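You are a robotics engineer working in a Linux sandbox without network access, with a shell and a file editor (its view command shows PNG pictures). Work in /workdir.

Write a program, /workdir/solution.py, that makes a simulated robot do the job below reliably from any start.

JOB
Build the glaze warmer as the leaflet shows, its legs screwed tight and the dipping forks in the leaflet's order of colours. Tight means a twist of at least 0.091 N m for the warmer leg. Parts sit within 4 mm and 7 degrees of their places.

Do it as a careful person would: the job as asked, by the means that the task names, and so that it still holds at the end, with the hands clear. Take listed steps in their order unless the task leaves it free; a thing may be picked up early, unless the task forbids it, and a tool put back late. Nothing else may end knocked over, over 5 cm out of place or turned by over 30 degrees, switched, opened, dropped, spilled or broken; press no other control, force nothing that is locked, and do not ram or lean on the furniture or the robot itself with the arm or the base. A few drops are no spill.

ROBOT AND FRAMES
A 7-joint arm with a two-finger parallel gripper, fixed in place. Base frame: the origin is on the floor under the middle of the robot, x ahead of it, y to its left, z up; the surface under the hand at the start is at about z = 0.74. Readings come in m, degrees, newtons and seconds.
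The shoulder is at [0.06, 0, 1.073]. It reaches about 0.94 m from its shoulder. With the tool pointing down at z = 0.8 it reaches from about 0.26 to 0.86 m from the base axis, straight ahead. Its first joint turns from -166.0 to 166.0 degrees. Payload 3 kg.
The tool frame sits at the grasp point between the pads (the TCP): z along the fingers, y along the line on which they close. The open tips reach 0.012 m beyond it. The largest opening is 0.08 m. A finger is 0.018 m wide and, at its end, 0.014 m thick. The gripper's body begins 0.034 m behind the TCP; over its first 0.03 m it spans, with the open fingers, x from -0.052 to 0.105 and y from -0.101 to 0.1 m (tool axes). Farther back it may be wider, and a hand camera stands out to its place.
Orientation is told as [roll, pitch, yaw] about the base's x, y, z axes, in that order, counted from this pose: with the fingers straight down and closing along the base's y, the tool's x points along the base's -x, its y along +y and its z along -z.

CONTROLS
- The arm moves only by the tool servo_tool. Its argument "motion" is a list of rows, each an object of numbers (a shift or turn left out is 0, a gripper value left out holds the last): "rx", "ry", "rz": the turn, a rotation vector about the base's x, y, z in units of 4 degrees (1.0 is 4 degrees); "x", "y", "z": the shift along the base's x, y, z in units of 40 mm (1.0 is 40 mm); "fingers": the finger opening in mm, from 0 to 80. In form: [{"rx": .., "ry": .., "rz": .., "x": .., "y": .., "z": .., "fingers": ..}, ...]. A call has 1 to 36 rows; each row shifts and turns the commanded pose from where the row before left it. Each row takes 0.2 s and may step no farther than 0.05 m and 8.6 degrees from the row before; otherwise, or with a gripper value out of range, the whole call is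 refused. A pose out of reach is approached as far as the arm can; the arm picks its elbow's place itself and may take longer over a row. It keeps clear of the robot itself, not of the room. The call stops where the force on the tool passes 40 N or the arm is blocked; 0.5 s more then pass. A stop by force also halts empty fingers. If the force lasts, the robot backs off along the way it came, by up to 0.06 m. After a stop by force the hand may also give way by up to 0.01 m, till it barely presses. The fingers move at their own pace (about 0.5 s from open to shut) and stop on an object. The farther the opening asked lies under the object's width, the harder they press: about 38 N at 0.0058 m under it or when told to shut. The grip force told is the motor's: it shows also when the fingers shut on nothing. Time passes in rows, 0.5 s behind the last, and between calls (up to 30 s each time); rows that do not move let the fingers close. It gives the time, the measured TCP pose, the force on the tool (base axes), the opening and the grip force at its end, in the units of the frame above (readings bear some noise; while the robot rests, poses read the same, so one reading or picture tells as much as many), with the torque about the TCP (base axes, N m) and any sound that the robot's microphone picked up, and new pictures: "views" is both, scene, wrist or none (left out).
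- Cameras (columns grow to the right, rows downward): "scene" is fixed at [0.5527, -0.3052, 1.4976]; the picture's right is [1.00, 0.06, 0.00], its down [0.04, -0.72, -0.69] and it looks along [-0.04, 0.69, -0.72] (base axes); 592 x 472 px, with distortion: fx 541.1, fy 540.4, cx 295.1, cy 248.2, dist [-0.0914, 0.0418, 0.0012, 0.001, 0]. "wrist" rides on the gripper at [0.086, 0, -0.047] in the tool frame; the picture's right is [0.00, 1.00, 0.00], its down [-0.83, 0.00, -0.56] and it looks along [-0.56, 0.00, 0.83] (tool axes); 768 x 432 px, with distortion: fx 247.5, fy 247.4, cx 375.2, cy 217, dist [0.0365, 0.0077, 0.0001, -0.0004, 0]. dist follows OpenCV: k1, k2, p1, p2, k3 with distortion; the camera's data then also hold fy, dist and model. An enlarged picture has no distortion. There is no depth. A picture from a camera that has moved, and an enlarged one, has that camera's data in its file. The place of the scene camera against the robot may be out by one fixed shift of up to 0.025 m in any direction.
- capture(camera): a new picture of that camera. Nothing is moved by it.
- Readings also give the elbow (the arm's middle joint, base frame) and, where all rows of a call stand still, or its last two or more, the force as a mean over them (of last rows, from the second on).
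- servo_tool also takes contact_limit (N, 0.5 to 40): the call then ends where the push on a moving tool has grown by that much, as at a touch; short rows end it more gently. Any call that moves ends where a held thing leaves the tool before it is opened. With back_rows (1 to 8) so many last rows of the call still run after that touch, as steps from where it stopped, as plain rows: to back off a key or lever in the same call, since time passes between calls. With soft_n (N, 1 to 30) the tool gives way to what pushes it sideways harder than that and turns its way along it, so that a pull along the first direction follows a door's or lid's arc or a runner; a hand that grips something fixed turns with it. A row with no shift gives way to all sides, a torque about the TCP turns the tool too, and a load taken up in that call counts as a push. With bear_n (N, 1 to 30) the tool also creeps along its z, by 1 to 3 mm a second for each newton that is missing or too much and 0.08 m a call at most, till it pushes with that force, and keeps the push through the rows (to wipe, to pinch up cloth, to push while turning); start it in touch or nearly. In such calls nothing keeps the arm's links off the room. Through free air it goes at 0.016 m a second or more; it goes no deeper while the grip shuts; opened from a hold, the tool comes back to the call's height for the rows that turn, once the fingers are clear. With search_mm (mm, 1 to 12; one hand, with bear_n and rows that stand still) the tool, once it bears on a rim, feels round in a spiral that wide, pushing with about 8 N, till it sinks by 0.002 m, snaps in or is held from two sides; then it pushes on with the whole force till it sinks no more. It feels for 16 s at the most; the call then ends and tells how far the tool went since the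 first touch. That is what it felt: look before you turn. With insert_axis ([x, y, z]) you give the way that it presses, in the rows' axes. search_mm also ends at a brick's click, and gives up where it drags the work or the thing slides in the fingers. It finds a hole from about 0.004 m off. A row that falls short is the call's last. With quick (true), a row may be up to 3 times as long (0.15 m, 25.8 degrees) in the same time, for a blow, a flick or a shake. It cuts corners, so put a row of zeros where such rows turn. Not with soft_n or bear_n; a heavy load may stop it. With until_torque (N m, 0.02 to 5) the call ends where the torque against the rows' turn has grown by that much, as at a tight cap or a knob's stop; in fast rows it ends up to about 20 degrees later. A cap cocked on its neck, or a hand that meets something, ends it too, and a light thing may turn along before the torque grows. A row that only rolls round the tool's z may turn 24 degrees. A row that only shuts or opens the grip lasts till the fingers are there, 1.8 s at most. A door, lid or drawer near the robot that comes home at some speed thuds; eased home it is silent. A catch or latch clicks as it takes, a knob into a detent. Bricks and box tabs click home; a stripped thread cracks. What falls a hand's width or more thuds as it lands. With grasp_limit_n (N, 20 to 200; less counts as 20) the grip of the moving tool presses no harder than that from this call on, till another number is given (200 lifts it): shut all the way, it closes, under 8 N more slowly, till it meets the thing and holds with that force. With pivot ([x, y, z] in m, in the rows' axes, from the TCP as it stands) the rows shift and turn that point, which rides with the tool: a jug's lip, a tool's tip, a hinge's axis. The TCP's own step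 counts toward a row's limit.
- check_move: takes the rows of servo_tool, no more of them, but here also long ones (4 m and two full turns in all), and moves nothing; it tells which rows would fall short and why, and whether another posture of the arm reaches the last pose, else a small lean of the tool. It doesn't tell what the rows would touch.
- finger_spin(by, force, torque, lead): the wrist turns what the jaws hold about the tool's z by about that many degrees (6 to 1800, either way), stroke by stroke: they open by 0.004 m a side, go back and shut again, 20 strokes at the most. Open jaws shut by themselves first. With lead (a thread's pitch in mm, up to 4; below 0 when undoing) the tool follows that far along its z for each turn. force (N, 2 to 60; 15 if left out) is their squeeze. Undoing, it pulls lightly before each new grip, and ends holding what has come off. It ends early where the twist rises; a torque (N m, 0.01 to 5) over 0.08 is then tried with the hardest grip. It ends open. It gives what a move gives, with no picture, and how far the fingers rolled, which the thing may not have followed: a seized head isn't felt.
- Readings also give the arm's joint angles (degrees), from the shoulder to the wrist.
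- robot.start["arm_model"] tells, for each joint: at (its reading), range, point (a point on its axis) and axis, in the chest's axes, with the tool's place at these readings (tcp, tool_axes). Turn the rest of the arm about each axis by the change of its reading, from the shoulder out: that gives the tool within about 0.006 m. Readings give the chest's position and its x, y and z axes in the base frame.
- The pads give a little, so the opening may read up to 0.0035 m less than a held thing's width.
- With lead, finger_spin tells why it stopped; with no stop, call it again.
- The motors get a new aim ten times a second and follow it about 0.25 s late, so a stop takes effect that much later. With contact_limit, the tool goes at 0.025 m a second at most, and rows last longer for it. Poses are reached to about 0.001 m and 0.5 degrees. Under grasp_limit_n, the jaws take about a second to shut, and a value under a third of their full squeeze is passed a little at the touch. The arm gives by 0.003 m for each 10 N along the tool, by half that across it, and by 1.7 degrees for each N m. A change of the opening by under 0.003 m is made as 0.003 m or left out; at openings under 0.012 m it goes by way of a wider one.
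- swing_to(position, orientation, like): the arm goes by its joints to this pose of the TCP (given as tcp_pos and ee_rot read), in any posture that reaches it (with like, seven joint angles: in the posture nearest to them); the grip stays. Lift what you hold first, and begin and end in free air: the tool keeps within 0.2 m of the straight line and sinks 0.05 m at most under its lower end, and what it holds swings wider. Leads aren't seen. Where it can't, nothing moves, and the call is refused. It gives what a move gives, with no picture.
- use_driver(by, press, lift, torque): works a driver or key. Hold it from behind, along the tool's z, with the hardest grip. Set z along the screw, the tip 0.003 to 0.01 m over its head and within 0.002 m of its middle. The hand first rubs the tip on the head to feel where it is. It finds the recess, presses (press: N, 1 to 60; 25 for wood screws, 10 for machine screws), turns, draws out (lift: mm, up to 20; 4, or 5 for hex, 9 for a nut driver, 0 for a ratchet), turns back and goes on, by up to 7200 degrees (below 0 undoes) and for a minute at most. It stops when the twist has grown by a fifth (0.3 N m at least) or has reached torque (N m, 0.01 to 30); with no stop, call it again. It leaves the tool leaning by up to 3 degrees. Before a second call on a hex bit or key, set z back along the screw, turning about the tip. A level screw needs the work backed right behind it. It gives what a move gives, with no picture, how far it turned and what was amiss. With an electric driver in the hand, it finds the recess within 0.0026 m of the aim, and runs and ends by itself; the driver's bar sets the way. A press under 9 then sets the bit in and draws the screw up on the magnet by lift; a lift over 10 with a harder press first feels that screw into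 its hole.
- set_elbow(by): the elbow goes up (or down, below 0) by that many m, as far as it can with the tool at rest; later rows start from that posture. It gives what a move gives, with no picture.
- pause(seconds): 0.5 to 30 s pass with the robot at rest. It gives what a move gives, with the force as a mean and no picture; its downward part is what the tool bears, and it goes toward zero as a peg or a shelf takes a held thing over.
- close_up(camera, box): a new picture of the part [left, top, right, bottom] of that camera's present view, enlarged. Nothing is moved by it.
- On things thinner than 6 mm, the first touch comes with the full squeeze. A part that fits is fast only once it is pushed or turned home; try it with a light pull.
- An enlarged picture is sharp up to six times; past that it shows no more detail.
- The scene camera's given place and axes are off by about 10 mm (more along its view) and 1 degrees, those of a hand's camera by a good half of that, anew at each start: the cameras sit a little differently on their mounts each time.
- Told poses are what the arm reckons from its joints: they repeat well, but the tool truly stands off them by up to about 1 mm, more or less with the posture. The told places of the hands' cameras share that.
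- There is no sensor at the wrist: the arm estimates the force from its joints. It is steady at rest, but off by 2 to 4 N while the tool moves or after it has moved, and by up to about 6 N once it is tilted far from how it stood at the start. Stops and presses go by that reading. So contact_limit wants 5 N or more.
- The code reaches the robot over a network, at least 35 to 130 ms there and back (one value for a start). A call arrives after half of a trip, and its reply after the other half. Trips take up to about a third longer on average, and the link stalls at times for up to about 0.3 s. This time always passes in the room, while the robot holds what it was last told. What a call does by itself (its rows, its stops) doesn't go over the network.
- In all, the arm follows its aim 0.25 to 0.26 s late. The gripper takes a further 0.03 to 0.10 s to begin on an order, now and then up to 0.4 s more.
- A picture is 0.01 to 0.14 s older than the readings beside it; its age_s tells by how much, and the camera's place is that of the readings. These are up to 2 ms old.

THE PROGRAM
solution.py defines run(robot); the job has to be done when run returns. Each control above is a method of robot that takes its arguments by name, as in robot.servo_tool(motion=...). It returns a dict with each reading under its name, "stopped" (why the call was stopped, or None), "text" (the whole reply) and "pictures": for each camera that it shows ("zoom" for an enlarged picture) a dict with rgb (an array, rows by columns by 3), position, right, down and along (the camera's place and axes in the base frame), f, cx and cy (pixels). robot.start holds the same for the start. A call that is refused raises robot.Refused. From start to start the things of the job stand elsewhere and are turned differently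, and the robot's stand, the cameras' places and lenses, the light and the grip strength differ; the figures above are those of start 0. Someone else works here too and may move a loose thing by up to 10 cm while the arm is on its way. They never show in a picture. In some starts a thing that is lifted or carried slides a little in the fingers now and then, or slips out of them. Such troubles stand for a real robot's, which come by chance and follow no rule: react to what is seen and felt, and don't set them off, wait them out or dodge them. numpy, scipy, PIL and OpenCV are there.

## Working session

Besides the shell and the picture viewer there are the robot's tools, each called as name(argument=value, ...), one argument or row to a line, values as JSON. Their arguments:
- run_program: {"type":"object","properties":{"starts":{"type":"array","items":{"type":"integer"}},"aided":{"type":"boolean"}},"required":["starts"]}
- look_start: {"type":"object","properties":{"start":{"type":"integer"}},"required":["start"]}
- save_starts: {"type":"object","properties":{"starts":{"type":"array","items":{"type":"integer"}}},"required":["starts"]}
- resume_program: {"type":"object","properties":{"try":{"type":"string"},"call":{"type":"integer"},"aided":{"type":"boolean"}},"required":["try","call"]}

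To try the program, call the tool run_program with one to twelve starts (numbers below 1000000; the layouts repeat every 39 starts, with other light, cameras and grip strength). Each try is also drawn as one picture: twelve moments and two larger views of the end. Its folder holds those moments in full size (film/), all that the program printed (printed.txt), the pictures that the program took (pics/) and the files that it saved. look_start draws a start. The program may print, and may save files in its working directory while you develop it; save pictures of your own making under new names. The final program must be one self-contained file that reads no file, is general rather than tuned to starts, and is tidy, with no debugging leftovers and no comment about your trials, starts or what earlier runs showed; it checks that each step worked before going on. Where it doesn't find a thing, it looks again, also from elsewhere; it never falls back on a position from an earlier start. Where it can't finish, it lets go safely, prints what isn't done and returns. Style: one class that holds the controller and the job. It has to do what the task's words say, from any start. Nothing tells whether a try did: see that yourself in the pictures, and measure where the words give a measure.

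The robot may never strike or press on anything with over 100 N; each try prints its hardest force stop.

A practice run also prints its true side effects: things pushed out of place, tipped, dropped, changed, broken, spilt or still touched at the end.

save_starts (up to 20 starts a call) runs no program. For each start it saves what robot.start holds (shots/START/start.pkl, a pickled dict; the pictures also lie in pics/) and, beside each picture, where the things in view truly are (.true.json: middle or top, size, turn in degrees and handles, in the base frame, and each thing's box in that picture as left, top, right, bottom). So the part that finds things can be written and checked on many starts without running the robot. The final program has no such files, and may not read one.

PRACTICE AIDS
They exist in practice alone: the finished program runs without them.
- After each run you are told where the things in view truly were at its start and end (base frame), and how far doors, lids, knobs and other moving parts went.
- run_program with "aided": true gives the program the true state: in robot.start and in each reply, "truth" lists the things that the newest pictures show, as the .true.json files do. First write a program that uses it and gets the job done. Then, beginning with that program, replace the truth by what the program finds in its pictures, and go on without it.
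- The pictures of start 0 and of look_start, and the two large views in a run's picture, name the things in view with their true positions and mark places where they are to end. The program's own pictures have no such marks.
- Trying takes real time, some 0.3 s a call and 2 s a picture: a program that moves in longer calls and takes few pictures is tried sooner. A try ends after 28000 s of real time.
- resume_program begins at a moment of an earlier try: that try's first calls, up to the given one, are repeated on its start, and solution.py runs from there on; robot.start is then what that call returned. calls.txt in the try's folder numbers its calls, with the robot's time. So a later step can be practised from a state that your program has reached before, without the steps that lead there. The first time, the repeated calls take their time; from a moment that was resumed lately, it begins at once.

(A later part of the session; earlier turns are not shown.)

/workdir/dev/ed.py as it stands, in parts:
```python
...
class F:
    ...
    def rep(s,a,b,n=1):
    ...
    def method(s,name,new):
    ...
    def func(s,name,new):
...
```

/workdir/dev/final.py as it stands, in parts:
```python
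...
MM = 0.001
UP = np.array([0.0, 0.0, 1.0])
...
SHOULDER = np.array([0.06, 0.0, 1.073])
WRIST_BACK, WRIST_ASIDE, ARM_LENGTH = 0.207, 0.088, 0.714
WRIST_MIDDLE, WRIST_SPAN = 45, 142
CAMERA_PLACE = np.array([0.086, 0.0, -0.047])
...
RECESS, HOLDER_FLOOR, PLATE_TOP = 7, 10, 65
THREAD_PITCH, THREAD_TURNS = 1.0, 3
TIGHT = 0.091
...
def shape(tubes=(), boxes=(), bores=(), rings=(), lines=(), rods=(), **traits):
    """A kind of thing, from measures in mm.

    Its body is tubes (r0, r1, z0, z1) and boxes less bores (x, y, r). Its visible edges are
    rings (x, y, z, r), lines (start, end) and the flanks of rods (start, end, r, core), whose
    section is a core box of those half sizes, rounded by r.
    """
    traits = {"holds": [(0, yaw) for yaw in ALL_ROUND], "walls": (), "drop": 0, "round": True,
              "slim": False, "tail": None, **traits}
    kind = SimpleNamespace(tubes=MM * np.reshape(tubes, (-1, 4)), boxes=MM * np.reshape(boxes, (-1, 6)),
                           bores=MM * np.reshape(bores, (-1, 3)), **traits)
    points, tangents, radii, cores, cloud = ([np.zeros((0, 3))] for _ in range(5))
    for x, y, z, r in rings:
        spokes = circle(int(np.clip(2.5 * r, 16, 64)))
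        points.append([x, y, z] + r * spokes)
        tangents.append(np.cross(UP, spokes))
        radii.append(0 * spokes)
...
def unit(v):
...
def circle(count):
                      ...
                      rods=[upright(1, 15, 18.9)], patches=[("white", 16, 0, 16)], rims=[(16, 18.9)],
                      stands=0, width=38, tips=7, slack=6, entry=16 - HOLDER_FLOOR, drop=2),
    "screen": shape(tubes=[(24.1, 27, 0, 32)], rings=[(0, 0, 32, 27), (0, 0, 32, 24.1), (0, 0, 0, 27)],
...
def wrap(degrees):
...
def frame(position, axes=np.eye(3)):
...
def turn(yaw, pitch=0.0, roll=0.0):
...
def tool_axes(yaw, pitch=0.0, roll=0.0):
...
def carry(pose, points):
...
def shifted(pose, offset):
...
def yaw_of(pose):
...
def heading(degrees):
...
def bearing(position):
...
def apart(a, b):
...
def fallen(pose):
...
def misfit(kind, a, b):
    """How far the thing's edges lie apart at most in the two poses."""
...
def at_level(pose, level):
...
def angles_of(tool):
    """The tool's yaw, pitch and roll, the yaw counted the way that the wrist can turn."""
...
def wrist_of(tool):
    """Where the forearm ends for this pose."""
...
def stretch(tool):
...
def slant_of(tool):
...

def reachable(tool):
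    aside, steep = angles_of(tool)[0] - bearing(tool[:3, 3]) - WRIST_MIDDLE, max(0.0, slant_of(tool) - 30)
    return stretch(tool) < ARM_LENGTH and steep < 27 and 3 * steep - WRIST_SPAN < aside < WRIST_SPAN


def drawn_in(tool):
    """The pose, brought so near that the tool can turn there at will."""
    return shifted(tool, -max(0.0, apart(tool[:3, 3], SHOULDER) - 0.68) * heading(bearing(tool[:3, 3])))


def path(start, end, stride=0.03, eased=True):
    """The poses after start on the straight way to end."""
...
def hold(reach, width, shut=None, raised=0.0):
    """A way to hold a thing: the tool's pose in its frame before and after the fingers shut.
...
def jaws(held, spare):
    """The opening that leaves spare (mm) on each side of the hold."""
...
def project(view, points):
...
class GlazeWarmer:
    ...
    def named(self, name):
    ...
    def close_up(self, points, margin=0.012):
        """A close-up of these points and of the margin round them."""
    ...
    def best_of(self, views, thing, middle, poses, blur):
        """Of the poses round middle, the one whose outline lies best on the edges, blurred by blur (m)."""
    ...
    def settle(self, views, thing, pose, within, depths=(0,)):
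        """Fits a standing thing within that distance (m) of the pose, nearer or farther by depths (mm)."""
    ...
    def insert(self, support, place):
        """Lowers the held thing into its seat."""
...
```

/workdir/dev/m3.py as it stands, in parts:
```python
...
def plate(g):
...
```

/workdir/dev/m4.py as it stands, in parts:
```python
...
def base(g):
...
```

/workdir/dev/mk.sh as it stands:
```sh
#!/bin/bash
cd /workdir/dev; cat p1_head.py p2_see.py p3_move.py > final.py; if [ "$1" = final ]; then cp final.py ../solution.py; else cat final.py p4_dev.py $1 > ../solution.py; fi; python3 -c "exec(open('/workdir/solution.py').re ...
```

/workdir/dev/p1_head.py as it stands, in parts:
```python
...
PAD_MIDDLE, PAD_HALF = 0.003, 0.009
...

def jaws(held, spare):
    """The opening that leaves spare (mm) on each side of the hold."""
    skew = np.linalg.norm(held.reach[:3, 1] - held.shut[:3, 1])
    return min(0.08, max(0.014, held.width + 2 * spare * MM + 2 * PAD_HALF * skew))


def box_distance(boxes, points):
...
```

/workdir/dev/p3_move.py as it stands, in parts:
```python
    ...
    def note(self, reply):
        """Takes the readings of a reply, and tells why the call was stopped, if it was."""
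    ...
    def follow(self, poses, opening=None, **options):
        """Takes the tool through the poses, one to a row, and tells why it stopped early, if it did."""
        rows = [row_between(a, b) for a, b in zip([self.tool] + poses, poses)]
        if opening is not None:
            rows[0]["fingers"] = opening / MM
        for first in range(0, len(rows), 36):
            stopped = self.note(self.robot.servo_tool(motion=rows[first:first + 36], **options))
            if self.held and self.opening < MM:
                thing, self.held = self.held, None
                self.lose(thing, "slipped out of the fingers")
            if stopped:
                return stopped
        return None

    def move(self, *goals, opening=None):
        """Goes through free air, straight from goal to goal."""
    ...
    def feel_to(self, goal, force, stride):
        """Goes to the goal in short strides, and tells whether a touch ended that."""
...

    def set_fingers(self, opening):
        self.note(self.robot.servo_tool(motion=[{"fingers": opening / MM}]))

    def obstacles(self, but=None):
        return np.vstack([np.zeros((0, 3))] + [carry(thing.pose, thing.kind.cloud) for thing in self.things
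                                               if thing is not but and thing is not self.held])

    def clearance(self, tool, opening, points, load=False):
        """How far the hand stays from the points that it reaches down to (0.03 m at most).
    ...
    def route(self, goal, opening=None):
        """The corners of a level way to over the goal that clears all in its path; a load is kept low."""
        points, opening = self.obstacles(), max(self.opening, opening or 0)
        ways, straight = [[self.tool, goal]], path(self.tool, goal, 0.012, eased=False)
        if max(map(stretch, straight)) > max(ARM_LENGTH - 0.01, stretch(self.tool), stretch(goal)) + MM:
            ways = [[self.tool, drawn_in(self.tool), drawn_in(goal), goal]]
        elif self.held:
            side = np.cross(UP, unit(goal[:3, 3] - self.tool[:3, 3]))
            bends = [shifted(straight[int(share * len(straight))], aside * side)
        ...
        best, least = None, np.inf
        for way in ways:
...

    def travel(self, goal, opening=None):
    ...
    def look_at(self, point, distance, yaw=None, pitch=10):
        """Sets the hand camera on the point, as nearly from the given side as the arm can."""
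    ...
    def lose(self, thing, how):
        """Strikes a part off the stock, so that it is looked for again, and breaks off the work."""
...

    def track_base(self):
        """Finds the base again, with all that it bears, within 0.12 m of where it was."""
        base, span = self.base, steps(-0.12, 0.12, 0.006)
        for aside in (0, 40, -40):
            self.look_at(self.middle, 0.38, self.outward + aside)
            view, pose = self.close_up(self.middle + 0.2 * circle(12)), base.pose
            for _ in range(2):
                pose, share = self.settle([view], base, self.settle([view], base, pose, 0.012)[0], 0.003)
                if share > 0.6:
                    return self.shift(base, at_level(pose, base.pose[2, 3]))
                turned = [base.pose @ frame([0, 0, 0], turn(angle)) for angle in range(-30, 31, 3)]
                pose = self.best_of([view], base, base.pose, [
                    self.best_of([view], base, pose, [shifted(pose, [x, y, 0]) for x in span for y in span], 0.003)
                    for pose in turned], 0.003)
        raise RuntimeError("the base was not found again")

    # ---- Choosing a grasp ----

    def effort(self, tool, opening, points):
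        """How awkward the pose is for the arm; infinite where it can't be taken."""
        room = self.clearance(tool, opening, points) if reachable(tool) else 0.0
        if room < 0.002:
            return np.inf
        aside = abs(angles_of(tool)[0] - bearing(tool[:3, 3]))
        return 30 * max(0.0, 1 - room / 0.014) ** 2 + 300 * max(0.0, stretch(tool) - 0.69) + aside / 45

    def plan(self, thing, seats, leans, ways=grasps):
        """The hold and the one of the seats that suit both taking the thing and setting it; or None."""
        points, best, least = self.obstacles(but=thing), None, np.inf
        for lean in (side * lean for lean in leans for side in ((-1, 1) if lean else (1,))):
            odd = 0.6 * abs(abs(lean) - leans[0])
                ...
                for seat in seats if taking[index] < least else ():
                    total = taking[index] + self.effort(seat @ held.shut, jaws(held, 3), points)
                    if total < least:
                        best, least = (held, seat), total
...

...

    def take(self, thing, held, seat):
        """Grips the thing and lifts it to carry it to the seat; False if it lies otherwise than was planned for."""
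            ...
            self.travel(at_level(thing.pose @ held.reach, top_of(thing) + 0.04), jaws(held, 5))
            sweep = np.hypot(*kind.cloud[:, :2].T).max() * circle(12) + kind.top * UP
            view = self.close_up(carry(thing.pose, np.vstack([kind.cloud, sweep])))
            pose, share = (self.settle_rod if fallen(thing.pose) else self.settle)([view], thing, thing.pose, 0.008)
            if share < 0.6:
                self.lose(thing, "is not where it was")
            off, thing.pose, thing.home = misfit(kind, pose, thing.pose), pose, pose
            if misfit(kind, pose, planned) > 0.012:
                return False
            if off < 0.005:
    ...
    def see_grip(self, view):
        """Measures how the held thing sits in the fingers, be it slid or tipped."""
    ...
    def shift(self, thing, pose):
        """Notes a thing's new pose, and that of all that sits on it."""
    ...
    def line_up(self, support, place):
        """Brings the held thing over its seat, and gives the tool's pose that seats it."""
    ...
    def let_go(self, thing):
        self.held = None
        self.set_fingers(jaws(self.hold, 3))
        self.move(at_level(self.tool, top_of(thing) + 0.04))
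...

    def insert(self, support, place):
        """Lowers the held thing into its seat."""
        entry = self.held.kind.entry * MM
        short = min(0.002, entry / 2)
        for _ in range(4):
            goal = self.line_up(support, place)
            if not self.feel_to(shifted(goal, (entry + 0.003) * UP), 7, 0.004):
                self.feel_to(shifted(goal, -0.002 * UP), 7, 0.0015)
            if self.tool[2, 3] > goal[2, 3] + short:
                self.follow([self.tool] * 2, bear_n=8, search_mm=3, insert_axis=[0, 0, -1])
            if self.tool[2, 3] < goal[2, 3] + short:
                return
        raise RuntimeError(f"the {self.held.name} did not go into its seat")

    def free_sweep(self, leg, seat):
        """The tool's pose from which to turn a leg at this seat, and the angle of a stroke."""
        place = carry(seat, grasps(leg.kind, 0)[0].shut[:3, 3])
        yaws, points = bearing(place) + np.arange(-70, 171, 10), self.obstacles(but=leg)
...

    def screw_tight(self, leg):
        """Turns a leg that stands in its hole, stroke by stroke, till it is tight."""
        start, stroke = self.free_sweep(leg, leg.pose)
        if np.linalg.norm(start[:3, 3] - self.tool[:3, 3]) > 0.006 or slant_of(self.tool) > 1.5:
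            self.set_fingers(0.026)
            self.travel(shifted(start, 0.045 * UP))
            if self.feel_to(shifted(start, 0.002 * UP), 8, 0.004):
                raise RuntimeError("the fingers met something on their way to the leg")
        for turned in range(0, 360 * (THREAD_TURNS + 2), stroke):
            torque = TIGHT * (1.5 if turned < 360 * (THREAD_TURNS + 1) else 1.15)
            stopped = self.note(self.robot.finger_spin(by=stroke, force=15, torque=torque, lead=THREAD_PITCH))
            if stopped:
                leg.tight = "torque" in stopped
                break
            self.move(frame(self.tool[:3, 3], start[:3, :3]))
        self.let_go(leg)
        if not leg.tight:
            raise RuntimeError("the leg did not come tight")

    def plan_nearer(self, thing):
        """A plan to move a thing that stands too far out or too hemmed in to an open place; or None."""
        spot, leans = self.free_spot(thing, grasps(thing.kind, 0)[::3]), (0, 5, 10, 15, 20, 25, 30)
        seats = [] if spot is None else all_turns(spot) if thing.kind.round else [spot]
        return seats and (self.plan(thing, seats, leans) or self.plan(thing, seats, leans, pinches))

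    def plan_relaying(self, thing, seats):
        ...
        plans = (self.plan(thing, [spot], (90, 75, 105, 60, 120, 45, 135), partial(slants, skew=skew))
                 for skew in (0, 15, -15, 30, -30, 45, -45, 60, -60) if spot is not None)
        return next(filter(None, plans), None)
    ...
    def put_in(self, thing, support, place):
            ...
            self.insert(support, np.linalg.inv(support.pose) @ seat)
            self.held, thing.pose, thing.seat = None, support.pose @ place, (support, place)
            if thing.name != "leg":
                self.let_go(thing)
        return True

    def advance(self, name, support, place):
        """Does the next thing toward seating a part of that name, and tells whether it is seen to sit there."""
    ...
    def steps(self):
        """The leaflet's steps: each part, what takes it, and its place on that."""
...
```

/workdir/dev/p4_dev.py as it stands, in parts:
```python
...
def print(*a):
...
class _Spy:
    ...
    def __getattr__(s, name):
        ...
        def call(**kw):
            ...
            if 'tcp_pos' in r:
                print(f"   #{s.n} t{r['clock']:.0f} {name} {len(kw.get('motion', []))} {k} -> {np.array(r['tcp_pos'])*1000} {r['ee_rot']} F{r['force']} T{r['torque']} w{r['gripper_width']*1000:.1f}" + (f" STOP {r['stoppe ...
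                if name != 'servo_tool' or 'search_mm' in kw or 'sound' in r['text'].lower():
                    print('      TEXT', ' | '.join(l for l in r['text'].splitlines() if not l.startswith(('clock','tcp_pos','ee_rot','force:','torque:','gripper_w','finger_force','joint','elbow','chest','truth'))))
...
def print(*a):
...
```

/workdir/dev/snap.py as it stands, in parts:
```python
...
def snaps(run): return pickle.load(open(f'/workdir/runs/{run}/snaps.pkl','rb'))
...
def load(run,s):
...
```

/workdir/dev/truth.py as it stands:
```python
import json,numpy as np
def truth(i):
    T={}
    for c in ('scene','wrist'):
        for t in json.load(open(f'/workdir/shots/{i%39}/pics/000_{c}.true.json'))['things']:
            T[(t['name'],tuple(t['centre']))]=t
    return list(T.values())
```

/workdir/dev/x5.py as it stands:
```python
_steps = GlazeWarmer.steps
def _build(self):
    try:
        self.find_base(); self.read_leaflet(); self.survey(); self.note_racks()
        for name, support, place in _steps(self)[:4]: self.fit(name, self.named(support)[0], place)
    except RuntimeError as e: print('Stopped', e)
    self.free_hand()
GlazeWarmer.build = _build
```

View /workdir/dev/t.png

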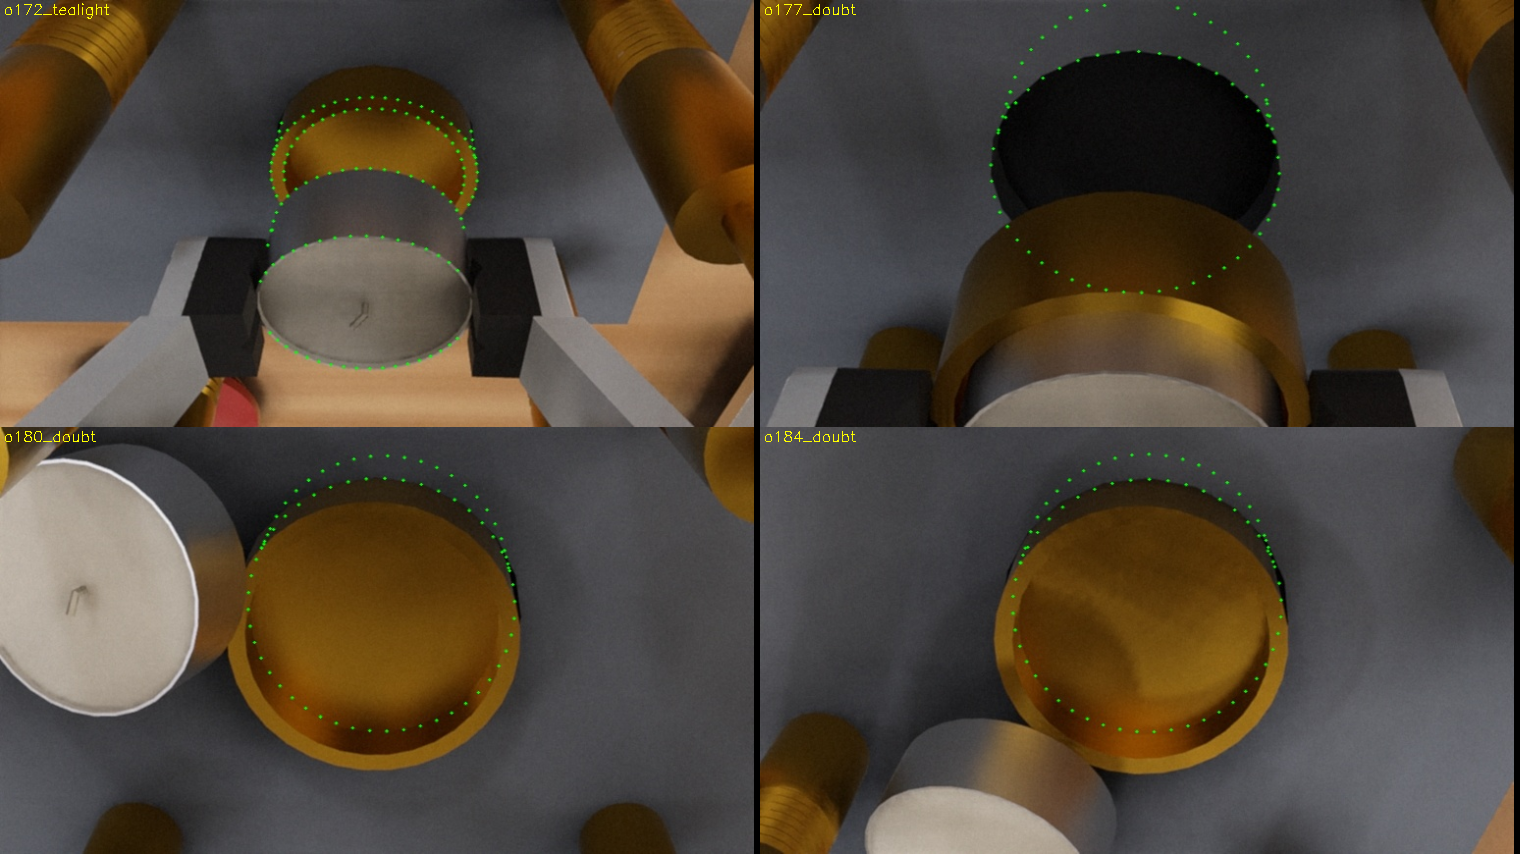

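```bash
cd /workdir; mkdir -p dev/bak4; cp dev/p*.py dev/bak4/; cat > /tmp/e1.py <<'EOF'
import sys; sys.path.insert(0,'/workdir/dev')
from ed import F
with F('p1_head.py') as f:
    f.rep("WRIST_BACK, WRIST_ASIDE, ARM_LENGTH = 0.207, 0.088, 0.714\n",
          "UPPER_ARM, FOREARM, FOREARM_KINK, ARM_LENGTH = 0.3266, 0.3928, 12.1, 0.714\nWRIST_BACK, WRIST_ASIDE = 0.207, 0.088\n")
    f.rep('''"drop": 0, "round": True,
              "slim": False, "tail": None, **traits}''','''"drop": 0, "spare": 3,
              "round": True, "slim": False, "tail": None, **traits}''')
    f.rep("stands=0, width=38, tips=7, slack=6, entry=16 - HOLDER_FLOOR, drop=2)","stands=0, width=38, tips=7.5, slack=6, entry=16 - HOLDER_FLOOR, drop=2, spare=8)")
    f.func('reachable','''
def wrist_joints(tool):
    """The wrist's three angles for this pose, with the elbow up: the forearm's roll, the bend, the hand's roll."""
    wrist, fingers = wrist_of(tool), tool[:3, 2]
    for _ in range(2):
        span = np.linalg.norm(wrist - SHOULDER)
        inner = np.arccos(np.clip((span ** 2 + FOREARM ** 2 - UPPER_ARM ** 2) / (2 * span * FOREARM), -1, 1))
        forearm = turn(bearing(wrist), np.degrees(inner - np.arcsin((wrist - SHOULDER)[2] / span)) + FOREARM_KINK)
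        hinge = unit(np.cross(forearm[:, 0], fingers))
        wrist = tool[:3, 3] - WRIST_BACK * fingers - WRIST_ASIDE * np.cross(hinge, fingers)
    (along, side, up), (x, y, _) = fingers @ forearm, hinge @ tool[:3, :3]
    return np.degrees([np.arctan2(side, -up), np.arccos(along), np.arctan2(x, y)])


def reachable(tool):
    aside = angles_of(tool)[0] - bearing(tool[:3, 3]) - WRIST_MIDDLE
    return stretch(tool) < ARM_LENGTH and abs(aside) < WRIST_SPAN and slant_of(tool) < 57


def supple(tool):
    """Whether the wrist is far enough from its ends and from being straight to move truly at this pose."""
    if slant_of(tool) < 20:
        return True
    roll, bend, spin = wrist_joints(tool)
    return abs(roll) < 110 and bend > 22 and abs(wrap(spin + WRIST_MIDDLE)) < WRIST_SPAN and abs(
        wrap(spin + angles_of(tool)[0] - bearing(tool[:3, 3])) + angles_of(tool)[0] - bearing(tool[:3, 3]) * 0) < 1e9
''')
    f.func('drawn_in','''
def at_ease(tool):
    """The pose, brought so near and so upright that the tool can turn there at will."""
    place = tool[:3, 3] - max(0.0, apart(tool[:3, 3], SHOULDER) - 0.68) * heading(bearing(tool[:3, 3]))
    return frame(place, tool_axes(angles_of(tool)[0]) if slant_of(tool) > 20 else tool[:3, :3])
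''')
with F('p4_dev.py') as f:
    f.rep('''w{r['gripper_width']*1000:.1f}" +''','''w{r['gripper_width']*1000:.1f}" + (f" J{np.round(r['joint angles']).astype(int)}" if np.hypot(*r['ee_rot'][:2]) > 20 else '') +''')
    f.rep("'sound' in r['text'].lower():","'sound' in r['text'].lower() or 'out of reach' in r['text']:")
EOF
python3 /tmp/e1.py; dev/mk.sh; cat > /tmp/t1.py <<'EOF'
import pickle,glob
exec(open('/workdir/dev/final.py').read())
np.set_printoptions(suppress=True,precision=1)
m=pickle.load(open(sorted(glob.glob('/workdir/shots/*/start.pkl'))[0],'rb'))['arm_model']
def fk(q):
    T=np.eye(4)
    for a,p,ax,v in zip(m['at'],m['point'],m['axis'],q):
        R=Rotation.from_rotvec(unit(np.array(ax))*np.radians(v-a)).as_matrix(); T=T@frame(np.array(p)-R@p,R)
    return shifted(T@frame(m['tcp'],np.array(m['tool_axes']).T),1.073*UP)
rng=np.random.default_rng(0)
for _ in range(400):
    q=[rng.uniform(0,70),rng.uniform(0,60),0,rng.uniform(50,140),rng.uniform(-110,110),rng.uniform(20,110),rng.uniform(-209,119)]
    T=fk(q)
    if .76<T[2,3]<.9 and slant_of(T)<57 and rng.random()<.2: print(np.array(q[4:]),wrist_joints(T),'aside',round(angles_of(T)[0]-bearing(T[:3,3])),'slant',round(slant_of(T)))
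EOF
python3 /tmp/t1.py
```

```text
1571 ../solution.py
[  14.5   78.1 -143.5] [  14.    94.7 -140. ] aside 134 slant 24
[-70.1  62.3 116.4] [-62.1  70.  110. ] aside -40 slant 56
[ 10.8  46.4 -59.2] [  7.9  76.3 -55.4] aside 50 slant 9
[15.  65.3 -3.5] [13.2 87.1  0.8] aside -6 slant 22
[ 33.9  61.6 -23.3] [ 30.3  64.5 -25.4] aside -6 slant 37
[-39.6  22.7  20.9] [-23.6  50.3   6.9] aside 17 slant 30
[  51.8   64.  -171.8] [  43.9   83.2 -156.1] aside 137 slant 46
[-45.2  73.1 -93.3] [-42.   76.1 -93. ] aside 148 slant 52
[ 91.2  27.5 113.7] [ 74.9  36.9 120.9] aside 154 slant 46
[ 61.5  46.2 -70.7] [ 48.7  63.4 -55.9] aside 12 slant 45
[   3.8   34.8 -182.2] [  2.4  61.8 178.9] aside 179 slant 2
```

```bash
cd /workdir; cat > /tmp/e1.py <<'EOF'
import sys; sys.path.insert(0,'/workdir/dev')
from ed import F
with F('p1_head.py') as f:
    f.rep("WRIST_BACK * fingers - WRIST_ASIDE * np.cross(hinge, fingers)","WRIST_BACK * fingers + WRIST_ASIDE * np.cross(hinge, fingers)")
    f.func('supple','''
def supple(tool):
    """Whether the wrist is far enough from its ends and from being straight to move truly at this pose."""
    if slant_of(tool) < 20:
        return True
    roll, bend, spin = wrist_joints(tool)
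    aside = angles_of(tool)[0] - bearing(tool[:3, 3])
    return abs(roll) < 105 and bend > 22 and abs(wrap(spin + aside) - aside + WRIST_MIDDLE) < WRIST_SPAN
''')
EOF
python3 /tmp/e1.py; dev/mk.sh; python3 /tmp/t1.py; cat >> /tmp/t1.py <<'EOF'
for dist in (0.45,0.55,0.65):
    print('dist',dist)
    for pitch in (-45,45):
        print(' ',pitch,' '.join(f"{a}:{'ok' if reachable(T:=frame([.06+dist,0,.815],tool_axes(a,pitch))) and supple(T) else 'far' if stretch(T)>ARM_LENGTH else '--'}" for a in range(-90,181,15)))
EOF
python3 /tmp/t1.py | tail -9
```

```text
1571 ../solution.py
[  14.5   78.1 -143.5] [  14.5   78.2 -143.4] aside 134 slant 24
[-70.1  62.3 116.4] [-69.5  62.7 114.4] aside -40 slant 56
[ 10.8  46.4 -59.2] [ 10.8  46.5 -59.1] aside 50 slant 9
[15.  65.3 -3.5] [15.1 65.4 -3.3] aside -6 slant 22
[ 33.9  61.6 -23.3] [ 34.2  61.7 -22.6] aside -6 slant 37
[-39.6  22.7  20.9] [-37.   23.5  17.4] aside 17 slant 30
[  51.8   64.  -171.8] [  51.7   64.4 -170.7] aside 137 slant 46
[-45.2  73.1 -93.3] [-45.6  73.4 -94.2] aside 148 slant 52
[ 91.2  27.5 113.7] [ 81.4  28.2 124.4] aside 154 slant 46
[ 61.5  46.2 -70.7] [ 60.2  46.7 -68.5] aside 12 slant 45
[   3.8   34.8 -182.2] [  3.8  34.8 177.9] aside 179 slant 2
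dist 0.45
  -45 -90:-- -75:-- -60:-- -45:-- -30:-- -15:-- 0:-- 15:-- 30:-- 45:ok 60:ok 75:ok 90:ok 105:ok 120:ok 135:ok 150:ok 165:ok 180:ok
  45 -90:ok -75:ok -60:ok -45:ok -30:ok -15:ok 0:ok 15:ok 30:ok 45:ok 60:ok 75:ok 90:ok 105:ok 120:ok 135:ok 150:-- 165:-- 180:--
dist 0.55
  -45 -90:-- -75:-- -60:-- -45:-- -30:-- -15:-- 0:-- 15:-- 30:-- 45:ok 60:ok 75:ok 90:ok 105:ok 120:ok 135:ok 150:ok 165:ok 180:ok
  45 -90:ok -75:ok -60:ok -45:ok -30:ok -15:ok 0:ok 15:ok 30:ok 45:ok 60:ok 75:ok 90:ok 105:ok 120:ok 135:ok 150:-- 165:-- 180:--
dist 0.65
  -45 -90:-- -75:-- -60:-- -45:-- -30:-- -15:-- 0:-- 15:-- 30:ok 45:ok 60:ok 75:ok 90:ok 105:ok 120:ok 135:ok 150:far 165:far 180:far
  45 -90:ok -75:ok -60:ok -45:ok -30:far -15:far 0:far 15:far 30:far 45:ok 60:ok 75:ok 90:ok 105:ok 120:ok 135:ok 150:ok 165:-- 180:--
```

```bash
cd /workdir; cat > /tmp/e1.py <<'EOF'
import sys; sys.path.insert(0,'/workdir/dev')
from ed import F
with F('p3_move.py') as f:
    f.rep("if self.held and self.opening < MM:", 'if self.held and (self.opening < MM or "left the tool" in (stopped or "")):')
    f.rep('''        if max(map(stretch, straight)) > max(ARM_LENGTH - 0.01, stretch(self.tool), stretch(goal)) + MM:
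            ways = [[self.tool, drawn_in(self.tool), drawn_in(goal), goal]]
''','''        far = max(map(stretch, straight)) > max(ARM_LENGTH - 0.01, stretch(self.tool), stretch(goal)) + MM
        if far or (max(map(slant_of, straight)) > 32 and not all(map(supple, straight[:-1]))):
            ways = [[self.tool, at_ease(self.tool), at_ease(goal), goal]]
''')
    f.rep("room = self.clearance(tool, opening, points) if reachable(tool) else 0.0","room = self.clearance(tool, opening, points) if reachable(tool) and supple(tool) else 0.0")
    f.method('set_fingers','''
    def set_fingers(self, opening):
        for _ in range(3):
            if not self.note(self.robot.servo_tool(motion=[{"fingers": opening / MM}])):
                break
''')
    f.method('track_base','''
    def track_base(self):
        """Finds the base again, with all that it bears, within 0.12 m of where it was."""
        mark, span = next((plate for plate in self.named("plate") if plate.seat), self.base), steps(-0.12, 0.12, 0.006)
        for aside in (0, 40, -40):
            self.look_at(self.middle, 0.38, self.outward + aside, 20)
            view, pose = self.close_up(self.middle + 0.2 * circle(12)), mark.pose
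            for _ in range(2):
                pose, share = self.settle([view], mark, self.settle([view], mark, pose, 0.008)[0], 0.003)
                if share > 0.7:
                    return self.shift(self.base, at_level(pose, mark.pose[2, 3]) @ np.linalg.inv(mark.pose) @ self.base.pose)
                turned = [mark.pose @ frame([0, 0, 0], turn(angle)) for angle in range(-30, 31, 3)]
                pose = self.best_of([view], mark, mark.pose, [
                    self.best_of([view], mark, pose, [shifted(pose, [x, y, 0]) for x in span for y in span], 0.003)
                    for pose in turned], 0.003)
        raise RuntimeError("the base was not found again")
''')
    f.rep('''    def take(self, thing, held, seat):''','''    def locate(self, thing):
        """Measures where a thing under the hand lies, and tells how far that is from where it was noted."""
        kind = thing.kind
        sweep = np.hypot(*kind.cloud[:, :2].T).max() * circle(12) + kind.top * UP
        view = self.close_up(carry(thing.pose, np.vstack([kind.cloud, sweep])))
        pose, share = (self.settle_rod if fallen(thing.pose) else self.settle)([view], thing, thing.pose, 0.008)
        if share < 0.6:
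            self.lose(thing, "is not where it was")
        off, thing.pose, thing.home = misfit(kind, pose, thing.pose), pose, pose
        return off

    def take(self, thing, held, seat):''')
    f.rep('''            sweep = np.hypot(*kind.cloud[:, :2].T).max() * circle(12) + kind.top * UP
            view = self.close_up(carry(thing.pose, np.vstack([kind.cloud, sweep])))
            pose, share = (self.settle_rod if fallen(thing.pose) else self.settle)([view], thing, thing.pose, 0.008)
            if share < 0.6:
                self.lose(thing, "is not where it was")
            off, thing.pose, thing.home = misfit(kind, pose, thing.pose), pose, pose
            if misfit(kind, pose, planned) > 0.012:
''','''            off = self.locate(thing)
            if misfit(kind, thing.pose, planned) > 0.012:
''')
    f.rep("self.set_fingers(jaws(self.hold, 3))","self.set_fingers(jaws(self.hold, thing.kind.spare))")
    f.rep("self.effort(seat @ held.shut, jaws(held, 3), points)\n","self.effort(seat @ held.shut, jaws(held, thing.kind.spare), points)\n")
    f.method('insert','''
    def insert(self, support, place):
        """Lowers the held thing into its seat."""
        thing, entry = self.held, self.held.kind.entry * MM
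        for _ in range(4):
            goal = self.line_up(support, place)
            level = (goal @ self.grip)[2, 3] + min(0.002, entry / 2)
            if not self.feel_to(shifted(goal, (entry + 0.003) * UP), 7, 0.004):
                self.feel_to(shifted(goal, -0.002 * UP), 7, 0.0015)
            if thing.pose[2, 3] > level:
                self.follow([self.tool] * 2, bear_n=8, search_mm=3, insert_axis=[0, 0, -1])
            if self.hold.raised:
                self.see_grip(self.close_up(carry(thing.pose, thing.kind.points)))
            if thing.pose[2, 3] < level:
                return
        raise RuntimeError(f"the {thing.name} did not go into its seat")
''')
    f.rep('''    def free_sweep(self, leg, seat):
        """The tool's pose from which to turn a leg at this seat, and the angle of a stroke."""''','''    def free_sweep(self, leg, seat):
        """The tool's pose from which to turn a leg at this seat, and the angle of a stroke."""''')
    f.method('screw_tight','''
    def screw_tight(self, leg):
        """Turns a leg that stands in its hole, stroke by stroke, till it is tight."""
        start, stroke = self.free_sweep(leg, leg.pose)
        if np.linalg.norm(start[:3, 3] - self.tool[:3, 3]) > 0.006 or slant_of(self.tool) > 1.5:
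            self.set_fingers(0.026)
            self.travel(shifted(start, 0.055 * UP))
            self.locate(leg)
            start, stroke = self.free_sweep(leg, leg.pose)
            self.move(shifted(start, 0.045 * UP))
            if self.feel_to(start, 8, 0.004):
                raise RuntimeError("the fingers met something on their way to the leg")
        for turned in range(0, 360 * (THREAD_TURNS + 2), stroke):
            torque = TIGHT * (1.5 if turned < 360 * (THREAD_TURNS + 1) else 1.15)
            stopped = self.note(self.robot.finger_spin(by=stroke, force=15, torque=torque, lead=THREAD_PITCH))
            if stopped:
                leg.tight = "torque" in stopped
                break
            self.move(frame(self.tool[:3, 3], start[:3, :3]))
        self.let_go(leg)
        if not leg.tight:
            leg.seat = None
            raise RuntimeError("the leg did not come tight")
        leg.pose = leg.seat[0].pose @ leg.seat[1]
''')
    f.rep('''            self.held, thing.pose, thing.seat = None, support.pose @ place, (support, place)
            if thing.name != "leg":
                self.let_go(thing)
''','''            self.held, thing.pose, thing.seat = None, support.pose @ place, (support, place)
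            if thing.name == "leg":
                thing.pose = shifted(thing.pose, thing.kind.drop * MM * UP)
            else:
                self.let_go(thing)
''')
EOF
python3 /tmp/e1.py; dev/mk.sh; grep -n -B16 -A3 "something in the way (" runs/025_start43/log.txt | grep -v close_up | cut -c1-200 | head -24; grep -n -B16 -A1 "something in the way (" runs/025_start41/log.txt | grep -v close_up | cut -c1-200 | head -20
```

```text
1589 ../solution.py
300-!!relay
301-  spot [508.9 305.  757.1] yaw -146.3 lean 90.0
302-  plan leg None
303-  plan leg None
304-  plan leg None
305-  plan leg None
306-  plan leg None
307-  plan leg None
308-  plan leg None
309-  plan leg pick [25.16  0.35  0.6 ] put [34.2  0.  -0. ] at z 44
310-  take leg at [170.8 530.1 757.1] yaw -34.8 lean 90.7
311-   #184 t614 servo_tool 30 {} -> [207.1 504.9 804. ] [0.3, 0.4, 25.1] F[-0.2, 0.5, 0.2] T[0.0, 0.07, -0.04] w44.1
313-  settle_rod 1 share 0.92 misfit 0.8 [171.3 530.6 756.8] yaw 144.6 lean 89.9
314-   #186 t615 servo_tool 1 {} -> [206.8 505.1 787.4] [0.3, -0.2, 24.6] F[0.0, 0.3, 1.4] T[-0.04, 0.08, 0.09] w44.1
315-   #187 t617 servo_tool 6 {'contact_limit': 8} -> [207.5 505.6 777.2] [-0.1, -0.1, 24.6] F[-0.9, -0.1, 2.0] T[0.09, -0.09, 0.05] w44.1 STOP stopped in row 5: the force on the tool changed by as mu
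316:!!leg could not be reached for something in the way (lift 0 way 0)
317-Trying again, as the leg could not be reached for something in the way.
318-   #188 t618 servo_tool 1 {} -> [207.9 504.7 777.2] [-0.2, -0.2, 24.6] F[-1.2, -0.2, 1.8] T[0.14, -0.06, 0.07] w52.1
319-   #189 t620 servo_tool 6 {} -> [207.3 504.9 948.9] [-0.1, -0.2, 24.6] F[0.0, -1.6, -0.9] T[0.12, -0.02, -0.1] w52.1
--
362-!!relay
363-  spot [508.9 305.  757.1] yaw -146.3 lean 90.0
364-  plan leg None
365-  plan leg None
319-  settle_rod 2 share 0.81 misfit 10.2 [513.6 525.1 751.5] yaw -3.1 lean 81.1
320-  settle_rod 2 share 0.66 misfit 3.4 [441.8 531.8 756.5] yaw -11.3 lean 90.1
321-  detect_rod leg ['[441.8 531.8 756.5] yaw -11.3 lean 90.1']
322-  plan leg None
323-!!relay
324-  spot [730.  327.3 757.2] yaw -56.3 lean 90.0
325-  plan leg None
326-  plan leg None
327-  plan leg pick [-26.31  15.13  -0.04] put [118.99  15.     0.  ] at z 55
328-  take leg at [441.8 531.8 756.5] yaw -11.3 lean 90.1
329-   #198 t596 servo_tool 36 {} -> [496.4 520.7 804.2] [-0.2, 14.9, -26.0] F[-1.3, -0.1, -0.4] T[-0.02, -0.21, -0.03] w31.0
331-  settle_rod 1 share 0.98 misfit 3.7 [441.5 532.4 756.6] yaw 171.1 lean 89.8
332-   #200 t597 servo_tool 1 {} -> [494.8 524.3 788. ] [-0.1, 14.8, -24.5] F[0.1, 1.5, -0.6] T[-0.02, -0.02, -0.19] w31.0
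333-   #201 t599 servo_tool 6 {'contact_limit': 8} -> [495.8 524.7 778.6] [0.3, 14.9, -23.9] F[-0.1, -0.2, 1.0] T[0.22, 0.12, -0.06] w30.9 STOP stopped in row 5: the force on the tool changed by as mu
334:!!leg could not be reached for something in the way (lift 0 way 0)
335-Trying again, as the leg could not be reached for something in the way.
--
954-   #568 t1461 servo_tool 1 {} -> [ 492.7  247.1 1007.2] [0.0, 10.1, 29.9] F[1.5, -0.4, 1.0] T[0.19, 0.03, -0.06] w80.0
955-   #569 t1465 servo_tool 15 {} -> [ 554.1  211.  1007.1] [-0.1, 9.8, 99.1] F[1.6, 0.5, 0.1] T[-0.09, 0.15, -0.13] w80.0
957-  settle_rod 2 share 0.84 misfit 4.3 [542.9 276.4 765.6] yaw -43.8 lean 10.7
```

```bash
cd /workdir/dev; cat > /tmp/t2.py <<'EOF'
import sys; sys.path.insert(0,'/workdir/dev')
from snap import *
run='025_start41'
s=[x for x in snaps(run) if x['tag']=='relay' and x['call']<199][-1]
s=dict(s); s['pic']+=1
g,v,t=load(run,s)
im=v.rgb[...,::-1].copy()
for th in g.things:
    if th.name in('leg rack','base','plate rest','plate'):
        for u in project(v,carry(th.pose,th.kind.cloud)): cv2.circle(im,(int(u[0]),int(u[1])),2,(0,255,0),-1)
    if apart(th.pose[:3,3],t.pose[:3,3])<.2: print(th.name,th.pose[:3,3]*1000,yaw_of(th.pose))
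cv2.imwrite('/workdir/dev/t.png',im)
EOF
python3 /tmp/t2.py
```

```text
base [492.53 383.05 765.25] -47.59858548052956
leg [262.55 556.04 759.09] 0.0
screen [330.48 684.16 748.09] 0.0
lid [606.43 473.58 748.27] 0.0
holder [402.32 511.03 749.45] 0.0
tealight [368.25 558.25 749.6 ] 0.0
plate [450.45 638.82 768.28] -47.6971687838782
leg rack [308.21 506.14 749.25] -47.54736346990359
plate rest [450.45 638.82 749.25] -47.6971687838782
leg [553.28 380.29 759.25] -47.59858548052956
leg [441.82 531.76 756.5 ] -11.297149360383798
```

View /workdir/dev/t.png

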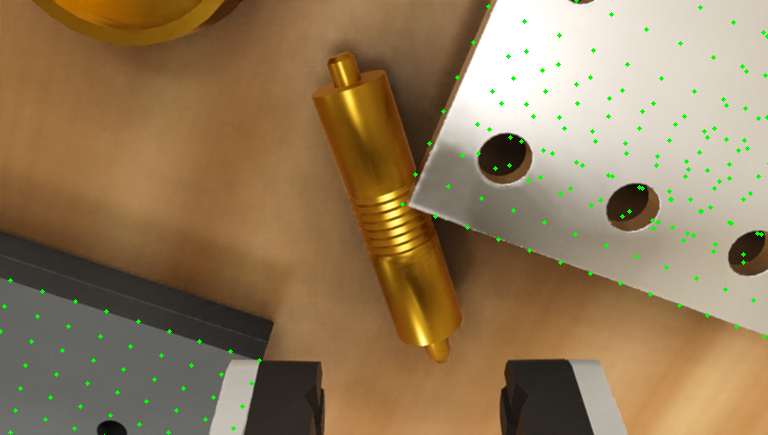

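```bash
cd /workdir; cat > /tmp/e1.py <<'EOF'
import sys; sys.path.insert(0,'/workdir/dev')
from ed import F
with F('p1_head.py') as f:
    f.func('jaws','''
def jaws(held, spare):
    """The opening that leaves spare (mm) on each side of the hold."""
    skew = np.arccos(min(1.0, held.reach[:3, 1] @ held.shut[:3, 1]))
    return np.clip((held.width + 2 * spare * MM + 2 * PAD_HALF * np.sin(skew)) / np.cos(skew), 0.014, 0.08)
''')
with F('p3_move.py') as f:
    f.method('effort','''
    def effort(self, tool, opening, points):
        """How awkward it is for the arm to come down to the pose; infinite where it can't."""
        room = 0.03 if reachable(tool) and supple(tool) else 0.0
        for higher in (0, 0.012, 0.025, 0.05) if slant_of(tool) > 8 else (0,):
            if room >= 0.002:
                room = min(room, self.clearance(shifted(tool, higher * UP), opening, points))
        if room < 0.002:
            return np.inf
        aside = abs(angles_of(tool)[0] - bearing(tool[:3, 3]))
        return 30 * max(0.0, 1 - room / 0.014) ** 2 + 300 * max(0.0, stretch(tool) - 0.69) + aside / 45
''')
    f.rep("for skew in (0, 15, -15, 30, -30, 45, -45, 60, -60) if","for skew in (0, 15, -15, 30, -30, 45, -45) if")
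EOF
python3 /tmp/e1.py; dev/mk.sh "x4.py x5.py"
```

```text
1616 ../solution.py
```

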